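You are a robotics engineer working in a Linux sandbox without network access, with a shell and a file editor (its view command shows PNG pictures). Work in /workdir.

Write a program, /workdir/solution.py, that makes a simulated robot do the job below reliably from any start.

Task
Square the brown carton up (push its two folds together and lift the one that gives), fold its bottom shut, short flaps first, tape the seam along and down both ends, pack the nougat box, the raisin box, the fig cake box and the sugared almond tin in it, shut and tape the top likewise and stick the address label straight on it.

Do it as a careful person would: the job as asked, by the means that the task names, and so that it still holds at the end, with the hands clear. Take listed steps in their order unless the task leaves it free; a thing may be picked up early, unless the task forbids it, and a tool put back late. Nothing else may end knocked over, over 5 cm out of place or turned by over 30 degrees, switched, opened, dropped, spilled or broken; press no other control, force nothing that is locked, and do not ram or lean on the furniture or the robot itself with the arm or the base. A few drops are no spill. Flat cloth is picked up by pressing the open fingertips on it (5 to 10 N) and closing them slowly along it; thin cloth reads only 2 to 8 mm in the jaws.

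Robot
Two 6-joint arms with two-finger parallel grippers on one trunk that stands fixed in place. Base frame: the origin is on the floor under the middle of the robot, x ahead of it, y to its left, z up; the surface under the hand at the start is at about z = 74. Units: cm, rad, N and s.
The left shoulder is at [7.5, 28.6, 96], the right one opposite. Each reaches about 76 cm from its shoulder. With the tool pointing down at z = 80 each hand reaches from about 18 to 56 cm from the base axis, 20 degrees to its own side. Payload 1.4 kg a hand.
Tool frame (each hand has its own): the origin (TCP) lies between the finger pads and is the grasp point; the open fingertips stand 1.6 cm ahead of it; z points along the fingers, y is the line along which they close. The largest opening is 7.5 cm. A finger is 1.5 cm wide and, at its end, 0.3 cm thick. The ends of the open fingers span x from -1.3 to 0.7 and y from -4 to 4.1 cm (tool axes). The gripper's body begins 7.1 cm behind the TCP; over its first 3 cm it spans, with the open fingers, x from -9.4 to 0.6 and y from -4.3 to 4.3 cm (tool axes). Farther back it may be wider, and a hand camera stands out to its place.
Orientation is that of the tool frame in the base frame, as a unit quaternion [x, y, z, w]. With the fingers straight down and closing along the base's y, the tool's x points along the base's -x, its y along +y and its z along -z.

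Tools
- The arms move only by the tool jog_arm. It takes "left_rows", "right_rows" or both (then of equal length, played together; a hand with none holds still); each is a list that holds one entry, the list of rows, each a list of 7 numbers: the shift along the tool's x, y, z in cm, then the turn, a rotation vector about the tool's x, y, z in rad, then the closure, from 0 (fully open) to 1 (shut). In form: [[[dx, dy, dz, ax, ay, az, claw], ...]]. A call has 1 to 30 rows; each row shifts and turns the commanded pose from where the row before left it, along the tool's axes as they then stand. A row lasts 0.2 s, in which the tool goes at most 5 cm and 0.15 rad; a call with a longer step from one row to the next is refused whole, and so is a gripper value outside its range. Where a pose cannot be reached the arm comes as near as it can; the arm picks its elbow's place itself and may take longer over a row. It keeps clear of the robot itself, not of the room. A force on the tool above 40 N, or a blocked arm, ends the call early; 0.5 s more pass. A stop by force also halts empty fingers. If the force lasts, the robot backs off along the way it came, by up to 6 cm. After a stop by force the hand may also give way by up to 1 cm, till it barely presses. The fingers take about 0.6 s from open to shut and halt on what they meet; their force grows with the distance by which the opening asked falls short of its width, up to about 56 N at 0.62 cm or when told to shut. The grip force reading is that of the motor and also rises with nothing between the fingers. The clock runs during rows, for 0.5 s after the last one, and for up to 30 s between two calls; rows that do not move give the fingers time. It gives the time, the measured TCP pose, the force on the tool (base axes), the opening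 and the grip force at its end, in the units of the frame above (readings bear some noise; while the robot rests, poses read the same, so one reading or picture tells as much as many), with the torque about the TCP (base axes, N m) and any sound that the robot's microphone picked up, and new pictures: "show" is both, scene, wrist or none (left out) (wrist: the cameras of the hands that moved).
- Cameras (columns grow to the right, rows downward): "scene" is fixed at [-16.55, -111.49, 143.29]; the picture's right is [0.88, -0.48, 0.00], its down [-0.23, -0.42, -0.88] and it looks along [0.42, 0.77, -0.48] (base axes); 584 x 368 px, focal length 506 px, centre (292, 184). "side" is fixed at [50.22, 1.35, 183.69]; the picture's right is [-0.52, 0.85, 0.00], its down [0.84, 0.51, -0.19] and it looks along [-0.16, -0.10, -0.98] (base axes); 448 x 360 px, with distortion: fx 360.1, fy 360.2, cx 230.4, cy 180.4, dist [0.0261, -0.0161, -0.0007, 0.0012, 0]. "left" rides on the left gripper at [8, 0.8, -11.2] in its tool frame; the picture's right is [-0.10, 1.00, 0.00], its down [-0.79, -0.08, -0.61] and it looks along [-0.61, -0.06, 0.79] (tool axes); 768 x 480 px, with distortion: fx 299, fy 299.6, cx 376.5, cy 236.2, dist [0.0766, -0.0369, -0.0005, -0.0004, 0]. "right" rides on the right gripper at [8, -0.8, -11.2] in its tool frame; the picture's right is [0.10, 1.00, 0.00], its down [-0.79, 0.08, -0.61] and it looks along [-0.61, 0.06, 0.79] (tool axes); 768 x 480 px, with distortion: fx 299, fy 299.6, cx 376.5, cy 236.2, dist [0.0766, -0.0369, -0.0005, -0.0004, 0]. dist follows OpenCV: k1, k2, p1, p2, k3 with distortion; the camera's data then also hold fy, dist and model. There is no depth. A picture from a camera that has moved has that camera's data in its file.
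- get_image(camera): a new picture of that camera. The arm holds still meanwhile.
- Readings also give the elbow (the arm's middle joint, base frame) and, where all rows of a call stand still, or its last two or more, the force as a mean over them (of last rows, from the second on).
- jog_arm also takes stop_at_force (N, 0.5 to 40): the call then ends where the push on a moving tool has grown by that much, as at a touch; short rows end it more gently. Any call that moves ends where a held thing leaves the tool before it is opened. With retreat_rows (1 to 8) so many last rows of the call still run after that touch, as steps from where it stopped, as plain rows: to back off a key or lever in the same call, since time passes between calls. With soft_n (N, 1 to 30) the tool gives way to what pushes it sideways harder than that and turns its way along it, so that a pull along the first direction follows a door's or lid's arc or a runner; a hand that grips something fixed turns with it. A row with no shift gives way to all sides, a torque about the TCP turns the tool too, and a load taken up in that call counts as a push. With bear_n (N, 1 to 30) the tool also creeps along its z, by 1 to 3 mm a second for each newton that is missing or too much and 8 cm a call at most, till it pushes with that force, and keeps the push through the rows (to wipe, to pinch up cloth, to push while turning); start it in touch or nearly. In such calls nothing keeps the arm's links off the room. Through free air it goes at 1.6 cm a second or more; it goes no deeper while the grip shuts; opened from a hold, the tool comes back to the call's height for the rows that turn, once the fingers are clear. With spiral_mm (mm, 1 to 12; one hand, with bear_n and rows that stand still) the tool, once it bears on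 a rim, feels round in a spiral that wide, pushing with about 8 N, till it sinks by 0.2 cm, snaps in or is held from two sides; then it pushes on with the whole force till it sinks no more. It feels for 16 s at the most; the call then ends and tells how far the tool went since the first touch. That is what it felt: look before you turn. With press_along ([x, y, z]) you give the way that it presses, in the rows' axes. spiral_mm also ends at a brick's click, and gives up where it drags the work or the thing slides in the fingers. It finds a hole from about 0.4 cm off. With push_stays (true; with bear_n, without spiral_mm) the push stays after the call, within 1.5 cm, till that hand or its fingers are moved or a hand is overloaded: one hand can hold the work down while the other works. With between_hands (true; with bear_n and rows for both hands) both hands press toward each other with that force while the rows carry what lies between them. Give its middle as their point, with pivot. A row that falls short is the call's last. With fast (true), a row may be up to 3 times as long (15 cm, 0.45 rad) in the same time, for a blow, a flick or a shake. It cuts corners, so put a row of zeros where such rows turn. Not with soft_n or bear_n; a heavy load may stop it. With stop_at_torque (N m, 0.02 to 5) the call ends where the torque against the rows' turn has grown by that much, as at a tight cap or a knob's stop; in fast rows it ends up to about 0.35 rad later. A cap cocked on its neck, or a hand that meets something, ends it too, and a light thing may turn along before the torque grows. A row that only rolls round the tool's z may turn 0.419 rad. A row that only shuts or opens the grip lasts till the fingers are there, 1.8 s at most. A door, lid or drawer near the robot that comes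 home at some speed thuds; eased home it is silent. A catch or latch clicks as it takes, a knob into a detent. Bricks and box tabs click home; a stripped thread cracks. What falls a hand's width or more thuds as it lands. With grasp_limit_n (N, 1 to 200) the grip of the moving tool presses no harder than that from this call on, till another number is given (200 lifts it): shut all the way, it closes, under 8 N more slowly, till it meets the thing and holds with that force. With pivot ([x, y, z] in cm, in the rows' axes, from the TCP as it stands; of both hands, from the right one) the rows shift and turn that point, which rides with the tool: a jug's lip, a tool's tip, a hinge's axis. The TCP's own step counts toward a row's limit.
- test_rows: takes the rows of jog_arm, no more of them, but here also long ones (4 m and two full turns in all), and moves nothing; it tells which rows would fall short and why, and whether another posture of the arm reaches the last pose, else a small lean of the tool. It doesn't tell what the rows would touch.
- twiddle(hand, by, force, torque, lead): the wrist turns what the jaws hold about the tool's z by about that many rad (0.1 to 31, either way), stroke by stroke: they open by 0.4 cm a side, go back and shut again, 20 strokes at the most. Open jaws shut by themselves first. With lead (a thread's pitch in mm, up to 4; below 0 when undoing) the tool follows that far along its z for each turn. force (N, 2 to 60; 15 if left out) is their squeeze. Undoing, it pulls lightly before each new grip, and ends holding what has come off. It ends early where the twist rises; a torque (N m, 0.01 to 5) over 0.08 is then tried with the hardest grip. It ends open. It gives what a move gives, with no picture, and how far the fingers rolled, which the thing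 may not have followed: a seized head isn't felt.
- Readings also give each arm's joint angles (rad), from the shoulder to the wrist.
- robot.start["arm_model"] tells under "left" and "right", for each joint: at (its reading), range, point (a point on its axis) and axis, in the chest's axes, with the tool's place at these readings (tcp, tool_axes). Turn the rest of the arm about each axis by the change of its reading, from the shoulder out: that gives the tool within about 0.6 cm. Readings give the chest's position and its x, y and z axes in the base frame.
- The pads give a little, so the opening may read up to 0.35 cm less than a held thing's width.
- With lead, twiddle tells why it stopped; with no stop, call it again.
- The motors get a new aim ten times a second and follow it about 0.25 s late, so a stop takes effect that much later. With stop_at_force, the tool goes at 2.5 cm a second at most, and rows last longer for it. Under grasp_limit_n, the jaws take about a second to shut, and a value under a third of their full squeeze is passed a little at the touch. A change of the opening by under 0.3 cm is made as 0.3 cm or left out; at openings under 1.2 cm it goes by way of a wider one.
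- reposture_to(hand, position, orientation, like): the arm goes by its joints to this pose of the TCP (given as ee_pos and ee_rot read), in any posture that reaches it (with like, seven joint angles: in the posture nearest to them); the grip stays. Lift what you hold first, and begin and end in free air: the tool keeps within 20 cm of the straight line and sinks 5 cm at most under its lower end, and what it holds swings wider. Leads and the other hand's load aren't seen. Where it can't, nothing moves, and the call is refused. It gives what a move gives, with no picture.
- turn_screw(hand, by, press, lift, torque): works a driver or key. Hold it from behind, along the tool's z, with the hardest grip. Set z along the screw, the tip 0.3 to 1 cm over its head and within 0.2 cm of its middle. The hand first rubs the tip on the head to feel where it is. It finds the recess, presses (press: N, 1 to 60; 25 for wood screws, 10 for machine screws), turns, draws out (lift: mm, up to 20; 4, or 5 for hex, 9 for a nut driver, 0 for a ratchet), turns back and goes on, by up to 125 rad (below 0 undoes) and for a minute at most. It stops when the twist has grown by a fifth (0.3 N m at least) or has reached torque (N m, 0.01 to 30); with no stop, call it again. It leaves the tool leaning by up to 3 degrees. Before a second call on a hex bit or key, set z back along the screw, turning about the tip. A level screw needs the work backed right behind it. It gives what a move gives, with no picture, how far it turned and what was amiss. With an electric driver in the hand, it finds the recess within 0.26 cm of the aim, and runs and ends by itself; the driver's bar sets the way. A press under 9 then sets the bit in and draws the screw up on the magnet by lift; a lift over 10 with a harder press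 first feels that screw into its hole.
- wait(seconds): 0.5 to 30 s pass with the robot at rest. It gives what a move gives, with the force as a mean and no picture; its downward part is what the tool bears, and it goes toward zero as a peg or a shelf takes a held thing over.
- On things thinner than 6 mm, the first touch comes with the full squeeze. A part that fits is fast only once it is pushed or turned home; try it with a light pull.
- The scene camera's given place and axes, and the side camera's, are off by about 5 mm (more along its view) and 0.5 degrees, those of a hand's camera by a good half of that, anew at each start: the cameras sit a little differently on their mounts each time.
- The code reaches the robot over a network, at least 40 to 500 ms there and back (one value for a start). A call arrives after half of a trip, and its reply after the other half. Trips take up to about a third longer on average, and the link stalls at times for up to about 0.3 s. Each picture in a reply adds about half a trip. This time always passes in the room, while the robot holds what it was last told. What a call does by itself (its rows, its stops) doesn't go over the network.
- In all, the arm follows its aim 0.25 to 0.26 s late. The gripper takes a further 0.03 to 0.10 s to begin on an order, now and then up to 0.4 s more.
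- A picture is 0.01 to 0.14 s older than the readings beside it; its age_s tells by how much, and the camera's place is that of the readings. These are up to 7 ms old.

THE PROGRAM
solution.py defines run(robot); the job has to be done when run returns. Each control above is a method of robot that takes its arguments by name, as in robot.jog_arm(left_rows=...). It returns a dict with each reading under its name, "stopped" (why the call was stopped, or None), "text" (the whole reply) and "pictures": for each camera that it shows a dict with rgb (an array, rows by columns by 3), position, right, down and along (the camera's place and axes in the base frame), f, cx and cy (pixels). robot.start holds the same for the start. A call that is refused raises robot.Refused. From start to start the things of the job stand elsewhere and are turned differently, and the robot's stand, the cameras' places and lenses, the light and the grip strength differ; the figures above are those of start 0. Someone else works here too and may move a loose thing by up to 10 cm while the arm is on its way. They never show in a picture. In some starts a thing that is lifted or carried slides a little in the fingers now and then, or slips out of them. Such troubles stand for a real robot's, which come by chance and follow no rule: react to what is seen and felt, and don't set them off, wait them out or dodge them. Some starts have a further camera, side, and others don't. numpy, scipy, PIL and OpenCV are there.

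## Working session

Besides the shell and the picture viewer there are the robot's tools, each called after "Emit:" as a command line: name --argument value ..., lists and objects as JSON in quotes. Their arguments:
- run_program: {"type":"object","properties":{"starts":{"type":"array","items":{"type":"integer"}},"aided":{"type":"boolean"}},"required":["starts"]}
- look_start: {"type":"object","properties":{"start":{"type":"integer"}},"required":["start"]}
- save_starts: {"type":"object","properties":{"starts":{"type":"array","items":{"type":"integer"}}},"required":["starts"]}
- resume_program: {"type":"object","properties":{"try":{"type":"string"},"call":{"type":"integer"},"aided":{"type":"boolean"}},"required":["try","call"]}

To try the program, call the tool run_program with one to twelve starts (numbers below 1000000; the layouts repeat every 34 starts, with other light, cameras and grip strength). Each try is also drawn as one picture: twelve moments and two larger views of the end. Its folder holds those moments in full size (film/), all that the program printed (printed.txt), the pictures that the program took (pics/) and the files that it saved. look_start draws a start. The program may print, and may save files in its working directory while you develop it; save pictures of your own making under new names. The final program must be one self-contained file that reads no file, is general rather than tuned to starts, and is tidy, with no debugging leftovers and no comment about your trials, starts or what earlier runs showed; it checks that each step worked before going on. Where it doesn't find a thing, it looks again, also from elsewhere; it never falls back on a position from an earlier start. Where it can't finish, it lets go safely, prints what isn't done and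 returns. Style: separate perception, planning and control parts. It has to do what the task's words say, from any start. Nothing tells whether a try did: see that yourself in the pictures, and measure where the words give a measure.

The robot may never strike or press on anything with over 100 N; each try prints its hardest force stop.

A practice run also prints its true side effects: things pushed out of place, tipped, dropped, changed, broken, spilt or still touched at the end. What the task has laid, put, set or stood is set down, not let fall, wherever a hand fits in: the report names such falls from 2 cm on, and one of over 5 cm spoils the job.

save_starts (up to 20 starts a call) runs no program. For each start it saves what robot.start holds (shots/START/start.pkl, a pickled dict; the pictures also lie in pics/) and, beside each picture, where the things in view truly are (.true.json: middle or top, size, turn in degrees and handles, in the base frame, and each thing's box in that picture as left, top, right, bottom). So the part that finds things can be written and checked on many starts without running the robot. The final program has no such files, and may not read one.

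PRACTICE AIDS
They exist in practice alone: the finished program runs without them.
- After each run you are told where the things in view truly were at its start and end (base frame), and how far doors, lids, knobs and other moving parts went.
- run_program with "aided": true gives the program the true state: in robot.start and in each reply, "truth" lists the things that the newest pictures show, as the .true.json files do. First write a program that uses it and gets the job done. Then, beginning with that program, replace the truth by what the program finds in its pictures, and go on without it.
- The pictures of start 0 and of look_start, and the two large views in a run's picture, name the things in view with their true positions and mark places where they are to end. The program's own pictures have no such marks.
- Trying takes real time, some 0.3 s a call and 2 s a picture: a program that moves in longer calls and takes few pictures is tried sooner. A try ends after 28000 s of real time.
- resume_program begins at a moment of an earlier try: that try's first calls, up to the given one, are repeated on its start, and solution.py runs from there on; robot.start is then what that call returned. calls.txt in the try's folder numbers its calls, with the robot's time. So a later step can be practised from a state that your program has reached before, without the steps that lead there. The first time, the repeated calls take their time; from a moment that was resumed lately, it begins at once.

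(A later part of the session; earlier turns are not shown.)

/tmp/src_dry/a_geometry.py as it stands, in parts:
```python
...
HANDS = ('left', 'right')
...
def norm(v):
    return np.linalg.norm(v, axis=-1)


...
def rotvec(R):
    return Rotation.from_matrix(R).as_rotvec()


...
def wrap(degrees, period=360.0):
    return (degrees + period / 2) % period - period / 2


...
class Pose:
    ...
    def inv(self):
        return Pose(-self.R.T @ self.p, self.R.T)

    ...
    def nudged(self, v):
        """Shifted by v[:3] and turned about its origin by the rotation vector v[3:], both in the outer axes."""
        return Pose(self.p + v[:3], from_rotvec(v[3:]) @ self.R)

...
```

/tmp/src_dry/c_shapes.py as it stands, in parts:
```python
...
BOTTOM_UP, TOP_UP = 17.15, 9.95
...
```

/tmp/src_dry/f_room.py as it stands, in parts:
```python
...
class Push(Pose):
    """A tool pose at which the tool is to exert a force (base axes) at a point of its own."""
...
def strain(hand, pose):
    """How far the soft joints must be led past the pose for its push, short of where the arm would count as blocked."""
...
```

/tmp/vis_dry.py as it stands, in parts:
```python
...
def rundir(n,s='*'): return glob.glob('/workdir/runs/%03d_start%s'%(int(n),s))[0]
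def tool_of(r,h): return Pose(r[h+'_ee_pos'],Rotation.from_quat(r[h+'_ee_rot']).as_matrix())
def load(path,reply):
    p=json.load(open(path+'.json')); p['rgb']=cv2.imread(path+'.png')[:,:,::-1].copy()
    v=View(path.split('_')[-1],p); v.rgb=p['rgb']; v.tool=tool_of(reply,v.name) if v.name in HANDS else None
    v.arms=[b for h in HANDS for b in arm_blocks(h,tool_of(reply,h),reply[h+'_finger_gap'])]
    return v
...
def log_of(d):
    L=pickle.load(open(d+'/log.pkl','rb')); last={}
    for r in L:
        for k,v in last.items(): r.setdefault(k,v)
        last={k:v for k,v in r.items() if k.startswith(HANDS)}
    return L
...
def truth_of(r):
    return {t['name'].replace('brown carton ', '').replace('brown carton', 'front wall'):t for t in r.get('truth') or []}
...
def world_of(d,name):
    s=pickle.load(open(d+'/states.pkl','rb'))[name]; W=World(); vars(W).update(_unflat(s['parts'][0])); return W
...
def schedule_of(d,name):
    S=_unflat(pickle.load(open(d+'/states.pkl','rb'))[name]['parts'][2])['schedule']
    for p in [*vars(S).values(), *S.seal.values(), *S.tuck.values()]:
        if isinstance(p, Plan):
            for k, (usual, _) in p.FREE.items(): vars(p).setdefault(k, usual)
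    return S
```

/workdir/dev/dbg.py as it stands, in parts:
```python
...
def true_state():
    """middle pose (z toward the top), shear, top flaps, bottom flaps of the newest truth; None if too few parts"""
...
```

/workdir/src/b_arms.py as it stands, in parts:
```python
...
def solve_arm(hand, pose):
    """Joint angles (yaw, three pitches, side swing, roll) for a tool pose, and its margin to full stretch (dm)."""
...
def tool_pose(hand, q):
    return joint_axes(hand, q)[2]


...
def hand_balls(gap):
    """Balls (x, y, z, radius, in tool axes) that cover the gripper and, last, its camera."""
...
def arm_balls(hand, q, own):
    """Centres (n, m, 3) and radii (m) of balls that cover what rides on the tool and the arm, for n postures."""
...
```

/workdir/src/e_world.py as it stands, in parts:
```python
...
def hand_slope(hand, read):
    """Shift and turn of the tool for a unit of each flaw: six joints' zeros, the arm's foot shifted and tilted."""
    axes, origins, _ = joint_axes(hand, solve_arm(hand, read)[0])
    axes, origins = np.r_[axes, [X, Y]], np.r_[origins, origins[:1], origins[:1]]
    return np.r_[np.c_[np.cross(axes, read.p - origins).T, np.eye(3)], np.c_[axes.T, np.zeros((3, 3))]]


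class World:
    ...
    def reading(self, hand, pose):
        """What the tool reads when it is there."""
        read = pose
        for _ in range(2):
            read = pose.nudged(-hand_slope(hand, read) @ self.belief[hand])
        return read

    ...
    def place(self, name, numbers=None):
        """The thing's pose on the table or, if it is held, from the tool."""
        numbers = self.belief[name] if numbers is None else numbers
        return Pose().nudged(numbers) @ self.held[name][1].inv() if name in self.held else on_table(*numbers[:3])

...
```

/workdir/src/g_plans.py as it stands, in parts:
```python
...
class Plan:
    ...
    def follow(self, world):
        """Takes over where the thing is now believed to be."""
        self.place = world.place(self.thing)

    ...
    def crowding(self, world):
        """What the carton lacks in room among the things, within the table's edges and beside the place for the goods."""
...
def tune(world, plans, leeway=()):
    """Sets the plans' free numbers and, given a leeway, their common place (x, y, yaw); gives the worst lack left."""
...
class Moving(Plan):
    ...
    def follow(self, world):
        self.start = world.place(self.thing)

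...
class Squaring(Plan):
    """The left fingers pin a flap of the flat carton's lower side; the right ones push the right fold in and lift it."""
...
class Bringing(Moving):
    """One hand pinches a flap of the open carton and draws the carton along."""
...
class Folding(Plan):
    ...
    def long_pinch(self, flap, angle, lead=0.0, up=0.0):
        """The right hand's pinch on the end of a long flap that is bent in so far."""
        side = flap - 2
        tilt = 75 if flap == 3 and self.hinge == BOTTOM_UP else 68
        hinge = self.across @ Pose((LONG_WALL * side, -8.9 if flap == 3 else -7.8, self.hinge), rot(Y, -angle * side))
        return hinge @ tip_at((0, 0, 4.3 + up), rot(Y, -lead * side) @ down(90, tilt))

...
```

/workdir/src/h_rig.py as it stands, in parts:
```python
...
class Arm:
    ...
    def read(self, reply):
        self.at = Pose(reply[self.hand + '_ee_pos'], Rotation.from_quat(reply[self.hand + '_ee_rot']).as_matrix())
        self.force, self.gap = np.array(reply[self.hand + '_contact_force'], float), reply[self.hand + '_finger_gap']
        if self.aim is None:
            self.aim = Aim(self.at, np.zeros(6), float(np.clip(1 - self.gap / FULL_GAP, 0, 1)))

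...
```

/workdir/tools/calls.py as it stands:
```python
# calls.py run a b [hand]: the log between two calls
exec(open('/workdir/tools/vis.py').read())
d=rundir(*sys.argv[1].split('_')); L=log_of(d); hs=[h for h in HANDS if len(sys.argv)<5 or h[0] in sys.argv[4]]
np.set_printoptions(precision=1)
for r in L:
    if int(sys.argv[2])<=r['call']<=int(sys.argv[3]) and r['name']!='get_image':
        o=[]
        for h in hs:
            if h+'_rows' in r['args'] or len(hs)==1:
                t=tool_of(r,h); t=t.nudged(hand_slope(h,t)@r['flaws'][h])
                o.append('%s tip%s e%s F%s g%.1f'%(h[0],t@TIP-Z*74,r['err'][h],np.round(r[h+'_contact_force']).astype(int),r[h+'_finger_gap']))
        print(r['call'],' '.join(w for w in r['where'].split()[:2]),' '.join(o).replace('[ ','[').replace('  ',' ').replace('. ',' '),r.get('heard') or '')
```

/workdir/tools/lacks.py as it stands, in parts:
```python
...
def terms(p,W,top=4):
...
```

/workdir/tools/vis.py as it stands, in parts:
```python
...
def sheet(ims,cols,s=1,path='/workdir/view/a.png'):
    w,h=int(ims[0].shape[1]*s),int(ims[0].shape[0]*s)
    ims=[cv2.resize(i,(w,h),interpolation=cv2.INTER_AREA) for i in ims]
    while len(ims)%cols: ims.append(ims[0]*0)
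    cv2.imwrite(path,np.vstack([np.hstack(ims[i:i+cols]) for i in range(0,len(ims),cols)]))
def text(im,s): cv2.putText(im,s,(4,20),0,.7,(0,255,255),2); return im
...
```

```bash
cd /workdir && awk '/== mark 21 /,/== mark 24/' runs/119_start50/trace.txt | cut -c1-200 | head -30; python3 tools/calls.py 119_50 792 812 r | cut -c1-150;  awk '/== mark 22 /,/== mark 23/' runs/119_start36/trace.txt | cut -c1-200 | head -4; python3 tools/calls.py 119_36 958 973 r | cut -c1-150
```

```text
#759 == mark 21 sim 1176 real 1819
#759 >> bend one long top flap in
#764 see carton rss [35.6 0.5 73.6 0.8 65.4 0.2 62.3 -0.1] -> [35.6 0.5 73.7 1.2 65.1 -0.4 61.6 -0.6] 84 0.78 TRUE [35.4 0.9 79 ] yaw -106 sh 1 up[62 -2 65 -2] low[nan 90 90 90] 0s
#778 see carton lrss [36.7 0.1 71.8 1.2 65.1 -0.4 61.6 -0.6] -> [36.4 0.5 73.3 0.4 63.5 3.9 62.1 -0.6] 89 0.79 TRUE [36 1.1 79 ] yaw -106 sh 1 up[62 -1 65 4] low[90 nan 90 90] 0s
#794 see carton rss [36.4 0.5 73.3 0.4 86 37 86 -0.6] -> [36.6 0.3 72.5 0.7 81.8 35 85.4 0.7] 81 0.76 TRUE [36.4 0.8 79 ] yaw -108 sh 1 up[86 -1 84 36] low[90 nan 90 90] 0s
#794 == mark 22 sim 1227 real 1938
#794 >> bend the other long top flap in
#799 see carton rss [36.6 0.3 72.5 0.7 81.8 35 85.4 0.7] -> [36.6 0.3 72.8 1.2 83.3 36.1 85.4 -0 ] 108 0.81 TRUE [36.4 0.8 79 ] yaw -108 sh 1 up[86 -1 84 36] low[90 90 nan 90] 0s
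#810 TROUBLE a long flap does not give bend_long:2446 turn_and_bend:2483 insist:2164 TRUE [44.6 -10.5 79.8] yaw -167 sh 0 up[86 48 87 34] low[90 90 nan 90]
#810 RETRY after None
#820 see carton lrss [46.2 -12.9 -3 1.2 86 36.1 86 37 ] -> [44.1 -10.7 6.9 -0.1 83.5 35.7 84.8 27.5] 149 0.86 TRUE [43.9 -10.3 79 ] yaw -173 sh 0 up[86 25 85 35] low[nan 90 nan 90] 1s
#824 see carton rss [44.1 -10.7 6.9 -0.1 83.5 35.7 84.8 27.5] -> [44.1 -10.6 6.9 -0.3 83.4 35.1 85.1 25.9] 84 0.83 TRUE [43.9 -10.2 79 ] yaw -173 sh 0 up[86 25 85 35] low[nan 90 90 90] 0s
#837 !! right row 15 (row 15: the arm would meet the robot's body; short by 0.5 cm and 0.017 rad) approach:2217 take_long:2432 turn_and_bend:2482
#838 !! right row 1 (row 1: the arm would meet the robot's body; short by 0.8 cm and 0.035 rad) approach:2217 take_long:2432 turn_and_bend:2482
#841 see carton rss [46.2 -12.9 -3 -0.3 83.4 35.1 85.1 25.9] -> [46 -12.7 -3.1 -0.5 82.5 36.3 84 24.5] 119 0.86 TRUE [46 -12.2 79 ] yaw 177 sh 0 up[86 25 85 35] low[90 90 90 90] 0s
#842 !! right row 1 (row 1: the arm would meet the robot's body; short by 0.8 cm and 0.052 rad) approach:2222 take_long:2432 turn_and_bend:2482
#843 !! right row 1 (row 1: the arm would meet the robot's body; short by 1.8 cm and 0.017 rad) take_long:2433 turn_and_bend:2482 insist:2164
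#843 TROUBLE a hand fell short of its goal take_long:2433 turn_and_bend:2482 insist:2164 TRUE [45.9 -12.2 79 ] yaw 177 sh 0 up[86 25 85 35] low[90 90 nan 90]
#843 RETRY after None
#853 see carton lrss [46 -12.7 -3.1 -0.5 82.5 36.3 84 24.5] -> [46.1 -12.7 -3.5 -0.9 83.5 36.2 84.1 27 ] 153 0.85 TRUE [45.9 -12.2 79 ] yaw 177 sh 0 up[86 25 85 35] low[90 90 nan nan] 0s
#853 == mark 23 sim 1309 real 2081
#853 >> fold the long top flaps
#859 see carton lrss [46.1 -12.7 -3.5 -0.9 83.5 36.2 84.1 27 ] -> [46.1 -12.7 -3.4 -0.9 83.5 35.9 84.1 26.5] 114 0.83 TRUE [46 -12.2 79 ] yaw 177 sh 0 up[86 25 85 35] low[nan 90 nan 90] 0s
#878 see carton lrss [46.2 -12.9 -3 -0.9 83.5 51 84.1 51 ] -> [46.1 -12.7 -3.4 -0.7 83.5 50.2 84.3 52.4] 111 0.82 TRUE [46 -12.2 79 ] yaw 177 sh 0 up[87 50 87 49] low[nan 90 nan 90] 0s
#878 == mark 24 sim 1339 real 2130
795 rest:2097 approach:2212 r tip[31.9 -9.8 18 ] e[0.1 0 -0.3] F[0 1 -1] g2.7 
796 approach:2217 take_long:2432 r tip[39.2 -16.1 16.6] e[0.1 -0  0.1] F[-1 -1 1] g4.2 
800 approach:2222 take_long:2432 r tip[39.2 -16.1 16.4] e[0.1 -0.1 0.2] F[-2 1 1] g4.2 
801 approach:2222 take_long:2432 r tip[39.4 -16.1 16.7] e[-0.1 -0.1 -0 ] F[-2 0 -1] g4.2 
802 take_long:2433 turn_and_bend:2482 r tip[41.1 -10.5 14.1] e[0.3 -0  0.2] F[-2 0 0] g4.2 
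803 take_long:2433 turn_and_bend:2482 r tip[41.6 -10.4 14.4] e[-0.2 -0.1 -0.1] F[-1 0 0] g4.2 
804 take_long:2433 turn_and_bend:2482 r tip[41.6 -10.4 14.4] e[-0.2 -0.1 -0.1] F[-1 -1 1] g4.2 
805 take_long:2434 turn_and_bend:2482 r tip[41.3 -10.3 14.3] e[-0.1 -0.1 -0.1] F[-1 0 -1] g0.3 
806 take_long:2439 turn_and_bend:2482 r tip[36.5 -20.1 14.4] e[0.5 0.2 -0.1] F[-14 -5 12] g0.6 
807 take_long:2439 turn_and_bend:2482 r tip[36.5 -20.1 14.1] e[0.4 0.3 0.2] F[-20 -6 17] g0.6 
808 take_long:2439 turn_and_bend:2482 r tip[36.9 -20.3 14.3] e[0  0.4 -0.1] F[-19 -7 14] g0.7 
809 bend_long:2445 turn_and_bend:2483 r tip[36.6 -19  13.4] e[0.4 0.7 0.3] F[-11 -5  7] g0.6 
810 bend_long:2445 turn_and_bend:2483 r tip[36.9 -16.5 13.9] e[0.1 -0.3 -1.3] F[-17 -8 16] g0.5 
811 back_off:2186 insist:2168 r tip[36.8 -16.4 14.2] e[0.2 -0.1 0.3] F[-1 -2 2] g0.4 
812 back_off:2187 insist:2168 r tip[36.8 -16.4 14.2] e[0.2 -0.1 0.3] F[-2 -1 2] g0.4 
#956 == mark 22 sim 1569 real 2335
#956 >> bend the other long top flap in
#961 see carton rss [36.6 -0.4 73.3 -0.4 83.1 34.6 84.3 0.5] -> [36.5 -0.4 73.5 -0.1 84.1 35.6 84.2 -0 ] 117 0.78 TRUE [36.4 -0.2 79 ] yaw -107 sh 0 up[86 -1 85 36] low[90 90 nan 90] 0s
#972 TROUBLE a long flap does not give bend_long:2446 turn_and_bend:2483 insist:2164 TRUE [45.9 -10.2 80.9] yaw -161 sh 0 up[86 46 87 31] low[90 90 nan 90]
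958 approach:2217 take_long:2432 r tip[38.9 -16.7 16.4] e[0.5 -0.1 0.3] F[-1 1 0] g4.2 
962 approach:2222 take_long:2432 r tip[38.8 -16.7 16.3] e[0.6 -0.1 0.3] F[0 0 0] g4.2 
963 approach:2222 take_long:2432 r tip[39.1 -16.8 16.4] e[0.3 -0.1 0.3] F[-1 1 0] g4.2 
964 approach:2222 take_long:2432 r tip[39.4 -16.9 16.7] e[-0 0 0.] F[-1 0 0] g4.2 
965 take_long:2433 turn_and_bend:2482 r tip[41.5 -11.2 14.3] e[-0.2 0 -0.1] F[0 0 0] g4.2 
966 take_long:2433 turn_and_bend:2482 r tip[41.4 -11.1 14.2] e[-0.1 -0.1 0 ] F[0 0 1] g4.2 
967 take_long:2434 turn_and_bend:2482 r tip[41 -11.1 14 ] e[0.2 -0  0.3] F[0 0 1] g0.2 
968 take_long:2439 turn_and_bend:2482 r tip[36.3 -21.6 13.8] e[1.1 1.7 0.4] F[-14 -7 13] g0.8 
969 take_long:2439 turn_and_bend:2482 r tip[36.6 -21.6 13.8] e[0.8 1.7 0.4] F[-20 -10 15] g0.9 
970 take_long:2439 turn_and_bend:2482 r tip[36.9 -21.4 13.7] e[0.5 1.6 0.5] F[-18 -10 13] g1.0 
971 bend_long:2445 turn_and_bend:2483 r tip[36.2 -20  12.6] e[1.3 1.6 1.2] F[-10 -8  5] g0.6 
972 bend_long:2445 turn_and_bend:2483 r tip[38 -15.8 15.3] e[-0.5 -1.1 -2.7] F[-16 -8 16] g0.5 
973 back_off:2186 insist:2168 r tip[37.3 -16.1 15.3] e[0.7 0.3 0.5] F[-1 -2 1] g0.3 
```

```bash
cd /workdir && cat > /tmp/a.py <<'EOF'
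__name__='x'
exec(open('/workdir/tools/lacks.py').read())
for a in ('119_50','119_36','119_53','119_88','119_78'):
  d=rundir(*a.split('_')); L=log_of(d)
  for m,h in (('8',BOTTOM_UP),('22',TOP_UP)):
    S=schedule_of(d,m); W=world_of(d,m); p=copy.copy(S.seal[h]); p.follow(W)
    c=Bringing(S.seal[h].place,start=p.place,hand='right',grip=p.place.inv()@p.long_pinch(3,3)); tune(W,[c])
    cr=c.crowding(W).reshape(-1,3)
    print(a,m,'bow %.1f %.1f %.2f'%(c.bow_x,c.bow_y,c.bow_turn),'crowd',cr[:,0],terms(c,W,5))
    c0=pickle.load(open(d+'/states.pkl','rb'))[m]['call']
    r=[r for r in L if r['call']>c0 and r['where'].startswith('take_long:2439')][0]; st=true_state(truth_of(r)); 
    if st: print('     F',np.round(r['right_contact_force']),'gap',r['right_finger_gap'],'true',st[0].p,'yaw %.0f'%wrap(st[0].yaw,180),'want',S.seal[h].place.p[:2],'%.0f'%S.seal[h].place.yaw, 'rot err',np.degrees(rotvec((W.reading('right',c.place@c.grip)).R@tool_of(r,'right').R.T)))
EOF
python3 /tmp/a.py
```

```text
119_50 8 bow -0.9 -2.6 -0.08 crowd [0.  0.  0.  0.  0.  0.5 0. ] r7:J2=1.1 r6:J2=0.6 crowd0=0.5
     F [-1. -1.  2.] gap 0.26 true [ 42.5 -12.7  86.4] yaw -1 want [ 42.9 -13.5] -2 rot err [-0.3 -0.4 -0.4]
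119_50 22 bow -3.3 -6.4 -0.18 crowd [1.5 0.6 0.  0.  0.  0.  1.4] r9:trunk=5.3 r7:J2=2.4 crowd0=1.5 r6:J2=0.6
     F [-14.  -5.  12.] gap 0.55 true [ 43.5 -10.8  79. ] yaw 10 want [ 46.2 -12.9] -3 rot err [ 4.3  0.2 -2.3]
119_36 8 bow 0.3 -4.8 -0.02 crowd [0.  0.  0.  0.  0.  0.4 0.2] r6:J2=0.7 r7:J2=0.6 crowd0=0.4
     F [-1. -0.  2.] gap 0.24 true [ 44.  -12.2  86.4] yaw -2 want [ 44.3 -12.7] -3 rot err [-0.4 -0.9 -0.6]
119_36 22 bow -2.4 -8.5 -0.17 crowd [1.5 0.7 0.  0.  0.  0.  0.6] r9:trunk=4.9 r7:J2=2.6 crowd0=1.5
     F [-14.  -7.  13.] gap 0.76 true [ 43.  -12.2  79. ] yaw 16 want [ 46.7 -12.9] -3 rot err [ 6.8 -1.8  0.4]
119_53 8 bow -1.1 -1.5 -0.03 crowd [0. 0. 0. 0. 0. 0. 1.] crowd0=1.0 r6:J2=0.9 r7:J2=0.8
     F [ 1. -1.  1.] gap 0.28 true [ 44.7 -13.7  86.4] yaw -2 want [ 45.2 -13.9] -3 rot err [-0.4 -0.5 -0.8]
119_53 22 bow -4.5 -2.3 -0.29 crowd [0.  0.  0.  0.  0.  0.  2.2] r9:trunk=3.4 r7:J2=2.5 crowd0=2.2 r9:J2=0.5
     F [-14.  -4.  12.] gap 0.56 true [ 44.9 -11.   79. ] yaw 13 want [ 48.3 -13.8] -3 rot err [ 1.9 -0.4 -3.7]
119_88 8 bow 0.0 0.0 0.00 crowd [0. 0. 0. 0. 0. 0. 0.] 
     F [0. 1. 2.] gap 0.26 true [39.1 -3.1 86.5] yaw 12 want [39.5 -3.4] 11 rot err [-0.3 -0.4 -0.3]
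119_88 22 bow 0.0 0.0 0.00 crowd [0. 0. 0. 0. 0. 0. 0.] r9:trunk=6.4
     F [-2. -1.  0.] gap 0.26 true [42.8 -0.3 79. ] yaw 12 want [44.4 -2.5] 7 rot err [-1.5 -0.5 -3.1]
119_78 8 bow 0.7 0.5 0.00 crowd [0. 0. 0. 0. 0. 0. 0.] r7:J2=0.2
     F [ 1. -0.  0.] gap 0.26 true [ 41.9 -10.1  86.5] yaw 4 want [ 42.4 -10.1] 3 rot err [ 0.1 -0.8 -0.5]
119_78 22 bow 3.6 0.7 -0.00 crowd [0. 0. 0. 0. 0. 0. 0.] r9:trunk=4.8 r9:J2=2.7 r8:J2=1.9 r7:J2=1.0
     F [-3.  0.  5.] gap 0.26 true [ 46.7 -18.4  79. ] yaw -4 want [ 47.4 -20.4] -9 rot err [-1.3 -0.1 -3.2]
```

```bash
cd /workdir && python3 tools/tape.py 119_53 956 963 | cut -c1-150; cat > /tmp/a.py <<'EOF'
exec(open('/workdir/tools/vis.py').read())
np.set_printoptions(precision=1)
own = np.array([(-0.4, 0, -1, 1.0), (-3.6, 0, -5.6, 2.6), (-3.5, 0, -10.5, 4.6)])
for a in ('119_53','119_50','119_36','119_88','119_78'):
  d=rundir(*a.split('_')); L=log_of(d)
  for r,nx in zip(L,L[1:]):
    if r['name']=='jog_arm' and 'lay_far_half' in r['where'] and 'lay_seam' in r['where'] and 'lay_seam' not in nx['where']:
        q=[solve_arm(h,tool_of(r,h))[0] for h in HANDS]
        (A,ra),(B,_)=arm_balls('left',q[0],own),arm_balls('right',q[1],own); ra=ra+(0,0,0,.5,.7,.8,0,0,0)
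        D=norm(A[0][:,None]-B[0][None])-ra[:,None]-ra; i,j=np.unravel_index(D.argmin(),D.shape)
        HA,HB=[arm_balls(h,x,hand_balls(r[h+'_finger_gap'])) for h,x in zip(HANDS,q)]; E=norm(HA[0][0][:,None]-HB[0][0][None])-HA[1][:,None]-HB[1]; k,l=np.unravel_index(E.argmin(),E.shape)
        print(a,r['call'],'apart %.1f'%D.min(),(i,j),'fine %.1f'%E.min(),(k,l),'err',r['err']['right'],'Lerr',r['err']['left'],'LF',np.round(r['left_contact_force']),[k for k in r if 'reach' in k])
EOF
python3 /tmp/a.py | sed 's/np.int64//g'
```

```text
957 y_far_leg c[48.1 -13.9] y1 tip0.0 roller[12.2 0.2 1.3] fl[90 87.] gun[-0.3 -0.3 -0.2] s33 F[2 0 -4] l10.0 
958 y_far_leg c[48.1 -13.9] y1 tip0.0 roller[10.9 0.4 2.3] fl[90 87.] gun[-0.2 -0.3 -0.2] s35 F[4 -1 -3] l10.0 
959 y_far_leg c[48.1 -13.9] y1 tip0.0 roller[11.1 0.3 2.2] fl[90 87.] gun[-0.3 -0.2 -0.1] s35 F[2 -1 -3] l10.0 
960 lay_seam c[48.1 -13.9] y1 tip0.0 roller[11.8 -0.3 1 ] fl[90 87.] gun[-0.2 -0.4 0 ] s35 F[2 0 -2] l10.0 rip
961 lay_seam c[48.1 -13.9] y1 tip0.0 roller[10.7 -1.4 1.7] fl[90 87.] gun[-0.1 -0.4 0 ] s34 F[5 -3 1] l10.0 
962 lay_seam c[48.1 -13.9] y1 tip0.0 roller[6.5 -1.1 1.6] fl[90 87.] gun[-0.2 -0.7 0.1] s30 F[3 -3 4] l10.0 
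963 back_off c[48.1 -13.9] y1 tip0.0 roller[6.4 -1  1.6] fl[90 87.] gun[-0.2 -0.6 0.1] s30 F[2 -4 4] l10.1 
119_53 409 apart 5.1 ((4), (2)) fine 4.1 ((33), (12)) err [-0.4 -0.2 -0.3] Lerr [ 0.4 -0.1  0.3] LF [-3.  3. 13.] []
119_53 916 apart 1.8 ((4), (2)) fine 0.9 ((33), (19)) err [-0.1  0.9 -0.5] Lerr [ 0.3 -0.3  0.4] LF [-2.  2. 11.] []
119_53 962 apart 2.5 ((4), (2)) fine 1.8 ((33), (19)) err [0. 0. 0.] Lerr [ 1. -1. -0.] LF [-4.  4. 10.] ['right hand out of reach, approached as far as the arm can', 'left hand out of reach, approached as far as the arm can']
119_53 1010 apart 3.4 ((4), (2)) fine 2.7 ((33), (31)) err [0. 0. 0.] Lerr [ 0.9 -0.9  0.1] LF [-3.  4. 10.] ['right hand out of reach, approached as far as the arm can', 'left hand out of reach, approached as far as the arm can']
119_53 1054 apart 2.5 ((4), (2)) fine 1.6 ((33), (19)) err [0. 0. 0.] Lerr [ 0.8 -0.9  0.1] LF [-3.  4. 10.] ['right hand out of reach, approached as far as the arm can', 'left hand out of reach, approached as far as the arm can']
119_50 442 apart 6.9 ((4), (2)) fine 5.3 ((18), (16)) err [ 0.2 -0.3 -0.2] Lerr [ 0.4 -0.4  0.4] LF [-3.  2. 11.] []
119_50 926 apart 7.6 ((4), (2)) fine 5.5 ((18), (22)) err [-0.4  0.  -0.2] Lerr [ 0.4 -0.2  0.7] LF [-1.  1. 10.] ['right hand out of reach, approached as far as the arm can']
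119_36 627 apart 5.9 ((4), (2)) fine 5.1 ((33), (19)) err [-0.7 -0.1 -0.3] Lerr [ 0.4 -0.3  0.3] LF [-1.  2. 11.] []
119_36 1100 apart 5.1 ((4), (2)) fine 4.3 ((33), (19)) err [-0.5 -0.  -0.3] Lerr [ 0.5 -0.4  0.6] LF [-3.  2. 10.] ['right hand out of reach, approached as far as the arm can']
119_88 408 apart 6.6 ((4), (2)) fine 5.6 ((18), (16)) err [-0.6 -0.3 -0.3] Lerr [0.3 0.  0.3] LF [-0. -1. 13.] []
119_88 843 apart 6.1 ((4), (0)) fine 5.2 ((33), (8)) err [-0.4 -0.  -0.3] Lerr [ 0.4 -0.3  0.6] LF [-1.  0. 11.] []
119_78 417 apart 6.3 ((4), (2)) fine 5.0 ((18), (16)) err [-0.5 -0.2 -0.4] Lerr [0.1 0.  0.3] LF [-0. -1. 13.] []
119_78 886 apart 6.4 ((4), (2)) fine 5.1 ((18), (16)) err [-0.6  0.  -0.2] Lerr [ 0.4 -0.2  0.4] LF [-0.  1. 10.] []
```

```bash
cd /workdir && python3 tools/tape.py 119_50 905 928 | cut -c1-150; ls runs/119_start53/c9[0-5]*.png | tr '\n' ' '; cat > /tmp/b.py <<'EOF'
exec(open('/workdir/tools/vis.py').read())
d=rundir('119','53')
fs=[f for k in (907,908,909,910,925,926) for f in glob.glob(d+'/c%03d_*.png'%k)]
sheet([text(cv2.resize(cv2.imread(f),(768,480)),f[-14:]) for f in fs],3,0.66)
EOF
python3 /tmp/b.py
```

```text
905 tape c[45.9 -12.2] y-3 tip-0.0 roller[14.7 -0.8 3.3] fl[88 85.] gun[-0.4 0.8 -0 ] s37 F[1 0 -4] l9.8 
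906 tape c[45.9 -12.2] y-3 tip-0.0 roller[14.7 -0.8 3.4] fl[89 85.] gun[-0.4 0.8 -0 ] s37 F[2 0 -4] l9.7 
907 y_far_leg c[45.9 -12.2] y-3 tip-0.0 roller[14.7 -0.8 1 ] fl[89 85.] gun[-0.5 0.9 -0.1] s29 F[-3 0 -5] l9.7 
908 y_far_leg c[45.9 -12.2] y-3 tip-0.0 roller[14.8 -0.8 -3.1] fl[89 85.] gun[-0.4 1 -0.1] s19 F[0 0 -4] l9.7 
909 lay_leg c[45.9 -12.2] y-3 tip-0.0 roller[14.2 -0.8 -3.8] fl[89 85.] gun[-0.4 0.9 -0 ] s12 F[1 0 -3] l9.7 
910 lay_leg c[45.9 -12.2] y-3 tip-0.0 roller[13.3 -0.7 -4.8] fl[89 85.] gun[-0.5 1.1 -0.2] s10 F[0 0 -3] l9.7 
911 lay_leg c[45.9 -12.2] y-3 tip-0.0 roller[13.7 -0.7 -4 ] fl[89 85.] gun[-0.6 1.1 -0.2] s10 F[-2 1 -5] l9.7 
912 lay_leg c[45.9 -12.2] y-3 tip-0.0 roller[12.7 -0.3 -4.1] fl[89 86.] gun[-0.1 0.8 -0.2] s10 F[7 -1 -4] l9.7 rip, snap, rip
913 lay_leg c[45.9 -12.2] y-3 tip-0.0 roller[12.6 -0.4 -4.1] fl[89 86.] gun[-0.1 0.8 -0.1] s10 F[7 0 -4] l9.7 
914 lay_leg c[45.9 -12.2] y-3 tip-0.0 roller[12.7 -0.6 -2.4] fl[89 86.] gun[-0.2 0.7 -0.2] s14 F[7 0 -4] l9.7 rip
915 lay_leg c[45.9 -12.2] y-3 tip-0.0 roller[12.6 -0.7 -0.9] fl[89 86.] gun[-0.2 0.7 -0.2] s20 F[6 -2 -4] l9.7 rip
916 y_far_leg c[45.9 -12.2] y-3 tip-0.0 roller[13 -0.6 0.6] fl[89 86.] gun[-0.3 0.7 -0.2] s28 F[2 0 -4] l9.7 
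921 y_far_leg c[45.9 -12.1] y-3 tip-0.1 roller[12.2 -0.2 1.4] fl[89 86.] gun[-0.3 0.7 -0.3] s32 F[2 0 -4] l9.7 
922 y_far_leg c[45.9 -12.1] y-3 tip-0.1 roller[11 -0.1 2.5] fl[89 86.] gun[-0.2 0.7 -0.2] s35 F[2 -1 -2] l9.7 
923 y_far_leg c[45.9 -12.1] y-3 tip-0.1 roller[10.9 -0.1 2.4] fl[90 86.] gun[-0.3 0.6 -0.2] s35 F[2 0 -3] l9.7 
924 lay_seam c[45.9 -12.1] y-3 tip-0.1 roller[10.3 -0.1 1.7] fl[90 90.] gun[-0.3 0.7 -0 ] s33 F[-2 0 0] l9.6 rip
925 lay_seam c[45.9 -12.1] y-3 tip-0.0 roller[7.6 -0.1 1.7] fl[90 90.] gun[-0.3 0.7 0.1] s28 F[1 0 1] l9.6 rip
926 lay_seam c[45.9 -12.1] y-3 tip-0.0 roller[3.5 -0.5 1.8] fl[90 90.] gun[-0.3 0.9 -0.1] s23 F[0 0 3] l9.6 rip
927 _far_half c[45.9 -12.1] y-3 tip-0.0 roller[3.4 -0.5 1.8] fl[90 90.] gun[-0.3 0.9 -0.1] s23 F[1 -1 4] l14.6 
runs/119_start53/c907_left.png runs/119_start53/c908_right.png runs/119_start53/c909_scene.png runs/119_start53/c910_side.png runs/119_start53/c925_left.png runs/119_start53/c926_scene.png runs/119_start53/c927_side.png runs/119_start53/c930_left.png runs/119_start53/c931_right.png runs/119_start53/c932_scene.png runs/119_start53/c933_side.png runs/119_start53/c953_left.png runs/119_start53/c954_right.png runs/119_start53/c955_scene.png runs/119_start53/c956_side.png 
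```

View /workdir/view/a.png

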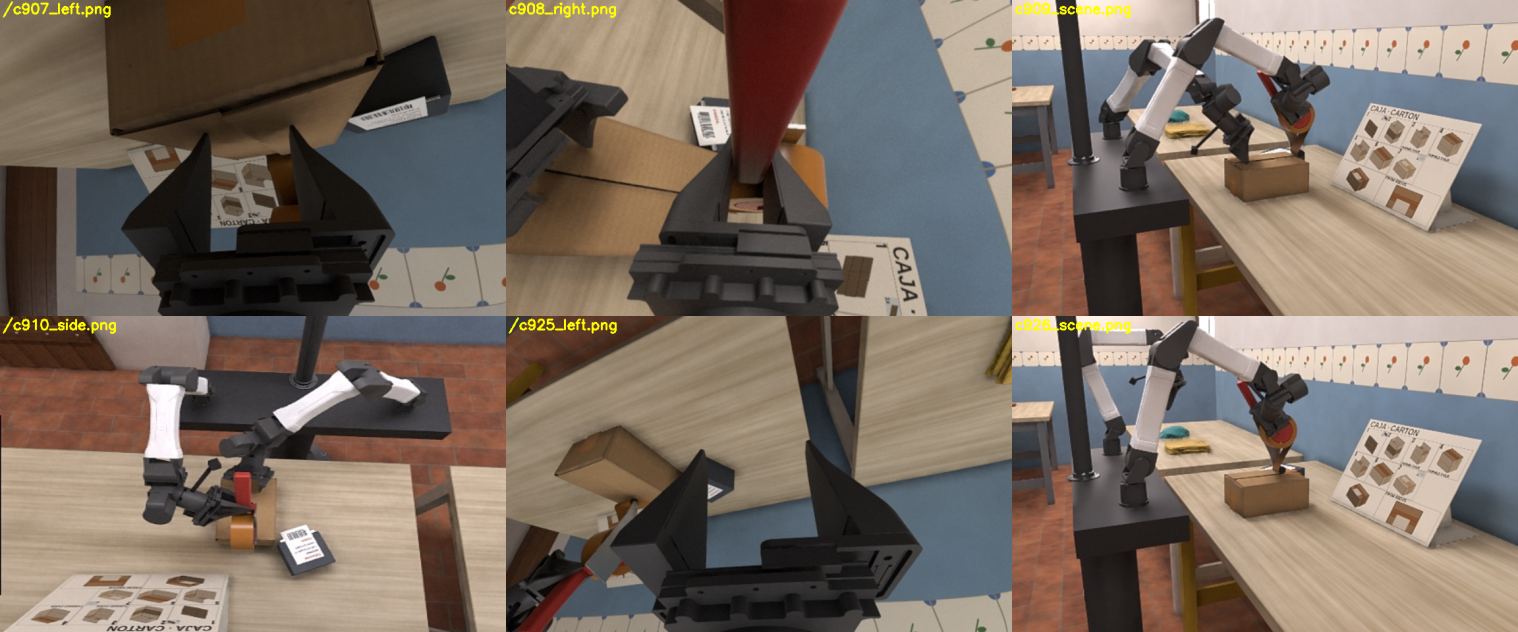

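```bash
cd /workdir && cat > /tmp/a.py <<'EOF'
exec(open('/workdir/tools/vis.py').read())
np.set_printoptions(precision=2)
for a in ('119_36','119_53','119_50','119_88','119_78'):
  d=rundir(*a.split('_')); L=log_of(d); o=''
  for r in L:
    if r['name']=='jog_arm' and r['where'].startswith('press'):
        t=tool_of(r,'left'); t=t.nudged(hand_slope('left',t)@r['flaws']['left']); rows=np.array(r['args']['left_rows'][0])
        lead=strain('left',Push(t,-Z*11,Squaring.RIM_TIP)); q=solve_arm('left',t)[0]; led=tool_pose('left',q+lead)
        o+=' #%d z%.2f F%.0f lead%.1f/%.1f %s|'%(r['call'],(t@Squaring.RIM_TIP)[2]-74,r['left_contact_force'][2],norm(led@Squaring.RIM_TIP-t@Squaring.RIM_TIP),norm(led.p-t.p),'STOP' if r['stopped'] else '')
  print(a,o)
EOF
python3 /tmp/a.py; grep -n "see carton\|TROUBLE\|>>" runs/119_start36/trace.txt | sed -n 3,26p | cut -c1-170; echo; grep -B4 -A6 "not between" runs/119_start50/trace.txt runs/119_start78/trace.txt | cut -d/ -f3- | cut -c1-190
```

```text
119_36  #133 z-0.18 F9 lead9.7/9.3 | #153 z1.00 F0 lead9.7/9.3 STOP| #178 z-0.18 F9 lead9.7/9.3 | #198 z-0.24 F13 lead9.7/9.3 | #243 z-0.23 F11 lead9.7/9.3 | #263 z1.08 F-1 lead9.7/9.3 STOP| #310 z-0.23 F8 lead9.7/9.3 | #327 z1.02 F-0 lead9.7/9.3 STOP| #352 z-0.28 F14 lead9.7/9.3 | #367 z0.13 F7 lead9.6/9.4 |
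119_53  #132 z-0.08 F12 lead9.7/9.3 | #153 z0.17 F12 lead9.7/9.3 |
119_50  #173 z-0.21 F9 lead9.7/9.3 | #191 z0.04 F14 lead9.7/9.3 |
119_88  #133 z-0.37 F11 lead8.4/7.9 | #150 z-0.16 F16 lead9.0/8.5 |
119_78  #97 z-0.21 F11 lead9.7/9.2 | #118 z0.53 F12 lead9.7/9.2 | #141 z-0.21 F12 lead9.7/9.2 | #158 z0.10 F11 lead9.7/9.2 |
20:#100 >> square the carton up
21:#106 see carton lrss [45 -36.4 -3.1] -> [45 -36.5 -3.5] 105 0.81 TRUE [45 -36 74.6] z-axis -3/0 sh 88 T[nan 0 nan 0] B[0 0 -0 0] 0s
22:#121 see carton lrss [50.5 -32.6 -27 ] -> [50.9 -33.4 -24.4] 109 0.80 TRUE [50.9 -33.1 74.6] z-axis -24/0 sh 88 T[0 0 -0 0] B[0 0 -0 -0] 0s
23:#128 see carton lrss [50.9 -33.4 -24.4] -> [50.9 -33.4 -24.4] 145 0.81 TRUE [50.9 -33.1 74.7] z-axis -24/0 sh 88 T[nan 0 -0 nan] B[0 0 -0 -0] 0s
25:#153 TROUBLE stopped in row 13 (left hand): the arm was blocked (hand on something outside); the commanded pose is now the measured one press:2287 pin_rim:2294 crack:2
27:#167 see carton lrss [50.9 -33.4 -24.4] -> [51.3 -34 -26.9] 188 0.80 TRUE [51.4 -33.7 74.6] z-axis -26/0 sh 88 T[nan 0 -0 nan] B[0 0 -0 -0] 0s
28:#173 see carton lrss [51.3 -34 -26.9] -> [51.3 -34.1 -26.8] 144 0.81 TRUE [51.4 -33.7 74.7] z-axis -26/0 sh 88 T[nan 0 -0 nan] B[0 0 -0 -0] 0s
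29:#198 TROUBLE the finger has missed the rim pin_rim:2296 crack:2304 square:2276 TRUE [51.5 -33.9 74.7] z-axis -27/0 sh 88 T[0 0 -0 nan] B[0 0 -0 -0]
31:#210 see carton lrss [51.3 -34.1 -26.8] -> [51.3 -34.3 -27.6] 184 0.80 TRUE [51.5 -34 74.6] z-axis -27/0 sh 88 T[nan 0 -0 nan] B[0 0 -0 -0] 0s
32:#216 see carton lrss [51.3 -34.3 -27.6] -> [51.3 -34.3 -27.6] 94 0.77 TRUE [51.5 -34 74.6] z-axis -27/-0 sh 88 T[nan 0 -0 0] B[0 0 -0 -0] 0s
33:#231 see carton lrss [50.5 -32.6 -27 ] -> [51 -33.4 -27 ] 112 0.83 TRUE [51.2 -33 74.6] z-axis -27/-0 sh 88 T[nan 0 -0 0] B[0 0 -0 -0] 0s
34:#238 see carton lrss [51 -33.4 -27 ] -> [51 -33.4 -27.1] 147 0.81 TRUE [51.2 -33 74.7] z-axis -27/0 sh 88 T[nan 0 -0 nan] B[0 0 -0 -0] 0s
36:#263 TROUBLE stopped in row 13 (left hand): the arm was blocked (hand on something outside); the commanded pose is now the measured one press:2287 pin_rim:2294 crack:2
38:#277 see carton lrss [51 -33.4 -27.1] -> [51.3 -34.2 -30.2] 185 0.79 TRUE [51.4 -33.8 74.7] z-axis -30/0 sh 88 T[nan 0 -0 nan] B[0 0 -0 -0] 0s
39:#283 see carton lrss [51.3 -34.2 -30.2] -> [51.3 -34.2 -30.2] 94 0.78 TRUE [51.5 -33.8 74.6] z-axis -30/-0 sh 88 T[nan 0 -0 0] B[0 0 -0 -0] 0s
40:#298 see carton lrss [50.5 -32.6 -27 ] -> [51.1 -33 -27.3] 109 0.82 TRUE [51.2 -32.6 74.6] z-axis -27/-0 sh 88 T[nan 0 -0 0] B[0 0 -0 -0] 0s
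41:#305 see carton lrss [51.1 -33 -27.3] -> [51.1 -33 -27.3] 145 0.81 TRUE [51.2 -32.6 74.7] z-axis -27/0 sh 88 T[nan 0 -0 nan] B[0 0 -0 -0] 0s
43:#327 TROUBLE stopped in row 13 (left hand): the arm was blocked (hand on something outside); the commanded pose is now the measured one press:2287 pin_rim:2294 crack:2
45:#341 see carton lrss [51.1 -33 -27.3] -> [51.4 -33.5 -29.4] 189 0.82 TRUE [51.5 -33.1 74.7] z-axis -29/0 sh 88 T[nan 0 -0 nan] B[0 0 -0 -0] 0s
46:#347 see carton lrss [51.4 -33.5 -29.4] -> [51.4 -33.5 -29.5] 146 0.82 TRUE [51.5 -33.1 74.7] z-axis -29/0 sh 88 T[nan 0 -0 nan] B[0 0 -0 -0] 0s
47:#398 see carton lrss [51.4 -33.5 -29.5 70 ] -> [51.8 -33.4 -29.4 71.7] 100 0.63 TRUE [52.2 -32.7 76.7] z-axis -29/-0 sh 72 T[nan nan -0 nan] B[0 -0 1 -0] 0s
48:#413 see carton lrss [51.8 -33.4 -29.4 71.7] -> [52.1 -33 -28.9 1.1] 128 0.78 TRUE [55.8 -26.4 81.8] z-axis -28/-0 sh 1 T[nan nan -0 0] B[0 -0 1 -0] 1s
50:#414 >> stand it bottom up
51:#421 see carton lrss [52.1 -33 -28.9 1.1] -> [52.1 -33.1 -28.9 0.7] 234 0.77 TRUE [55.7 -26.3 81.9] z-axis -28/0 sh 1 T[0 nan nan nan] B[0 -0 1 -0] 0s

trace.txt-#22 >> clear the work area
trace.txt-#26 see fig cake box lss [27 -7.5 -79 ] -> [26.9 -7.2 -78.9] 30 0.82 TRUE [27.2 -6.8 75.5] y-79.0 t0 0s
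trace.txt-#44 see nougat box lss [40.7 5.2 -89.2] -> [40.2 5.7 -89.5] 36 0.81 TRUE [40.3 6.1 75.2] y-90.0 t0 0s
trace.txt-#62 see raisin box lss [28.9 8.6 13.7] -> [28.6 8.7 13.7] 28 0.92 TRUE [28.9 9.2 75.8] y-167.0 t0 0s
trace.txt:#69 TROUBLE the raisin box is not between the fingers take:2504 take_goods:2535 park:2545 TRUE [42.6 -29.2 74.7] z-axis 13/0 sh 88 T[0 nan nan nan] B[0 0 -0 0]
trace.txt-#69 RETRY after None
trace.txt-#78 see carton lrss [42.8 -29.7 12.9] -> [42.8 -29.9 12.8] 184 0.81 TRUE [42.6 -29.2 74.6] z-axis 13/0 sh 88 T[nan 0 nan 0] B[0 0 -0 0] 0s
trace.txt-#82 see raisin box lss [28.6 8.7 13.6] -> [31.7 17.4 14.6] 21 0.86 TRUE [31.9 17.7 75.8] y-165.0 t0 0s
trace.txt-#86 see raisin box lss [31.7 17.4 14.6] -> [31.8 17.4 14.8] 28 0.93 TRUE [31.9 17.7 75.8] y-165.0 t0 0s
trace.txt-#105 see sugared almond tin lss [57.7 -14.5 -0 ] -> [57.7 -14.8 -0 ] 25 0.69 TRUE [57 -13.4 76.9] y-147.0 t0 0s
trace.txt-#120 == mark 2 sim 207 real 292
--
trace.txt-#512 == mark 14 sim 883 real 1353
trace.txt-#512 >> pack the nougat box
trace.txt-#517 see carton rss [43.3 -4.8 5.9 0.1 0.4 -0.7 1.4 -0.3] -> [43.3 -4.8 5.9 0.3 0.6 -0.9 2.9 0.4] 117 0.85 TRUE [43.2 -5 79 ] yaw -174 sh 1 up[1 -1 -1 -1] low[90 nan nan 90] 0s
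trace.txt-#534 see nougat box lss [33 41 0] -> [32.9 40.9 -0.2] 38 0.78 TRUE [33.1 40.2 75.2] y0.0 t0 0s
trace.txt:#543 TROUBLE the nougat box is not between the fingers take:2504 take_goods:2535 pack:2564 TRUE [39.6 -2.6 79 ] yaw -125 sh 1 up[1 -1 -1 -1] low[nan nan 90 nan]
trace.txt-#543 RETRY after None
trace.txt-#553 see carton lrss [40 -2.5 55 0.3 0.6 -0.9 2.9 0.4] -> [39.7 -2.5 55 0.4 -0.5 0.6 2.3 0.6] 158 0.81 TRUE [39.6 -2.6 79 ] yaw -125 sh 1 up[1 -1 -1 -1] low[90 nan 90 nan] 0s
trace.txt-#557 see nougat box lss [32.9 40.9 -0.2] -> [30.8 34.2 -1 ] 35 0.78 TRUE [30.9 33.6 75.2] y-1.0 t0 0s
trace.txt-#561 see nougat box lss [30.8 34.2 -1 ] -> [30.8 34.1 -1 ] 37 0.81 TRUE [30.9 33.6 75.2] y-1.0 t0 0s
trace.txt-#575 see carton lss [39.7 -2.5 55 0.4 -0.4 0.6 2.3 0.6] -> [39.7 -2.5 54.9 0.5 -1.7 0.8 2.4 1.1] 81 0.81 TRUE [39.6 -2.6 79 ] yaw -125 sh 1 up[1 -1 -1 -1] low[90 90 nan nan] nougat
trace.txt-#588 == mark 15 sim 998 real 1520
```

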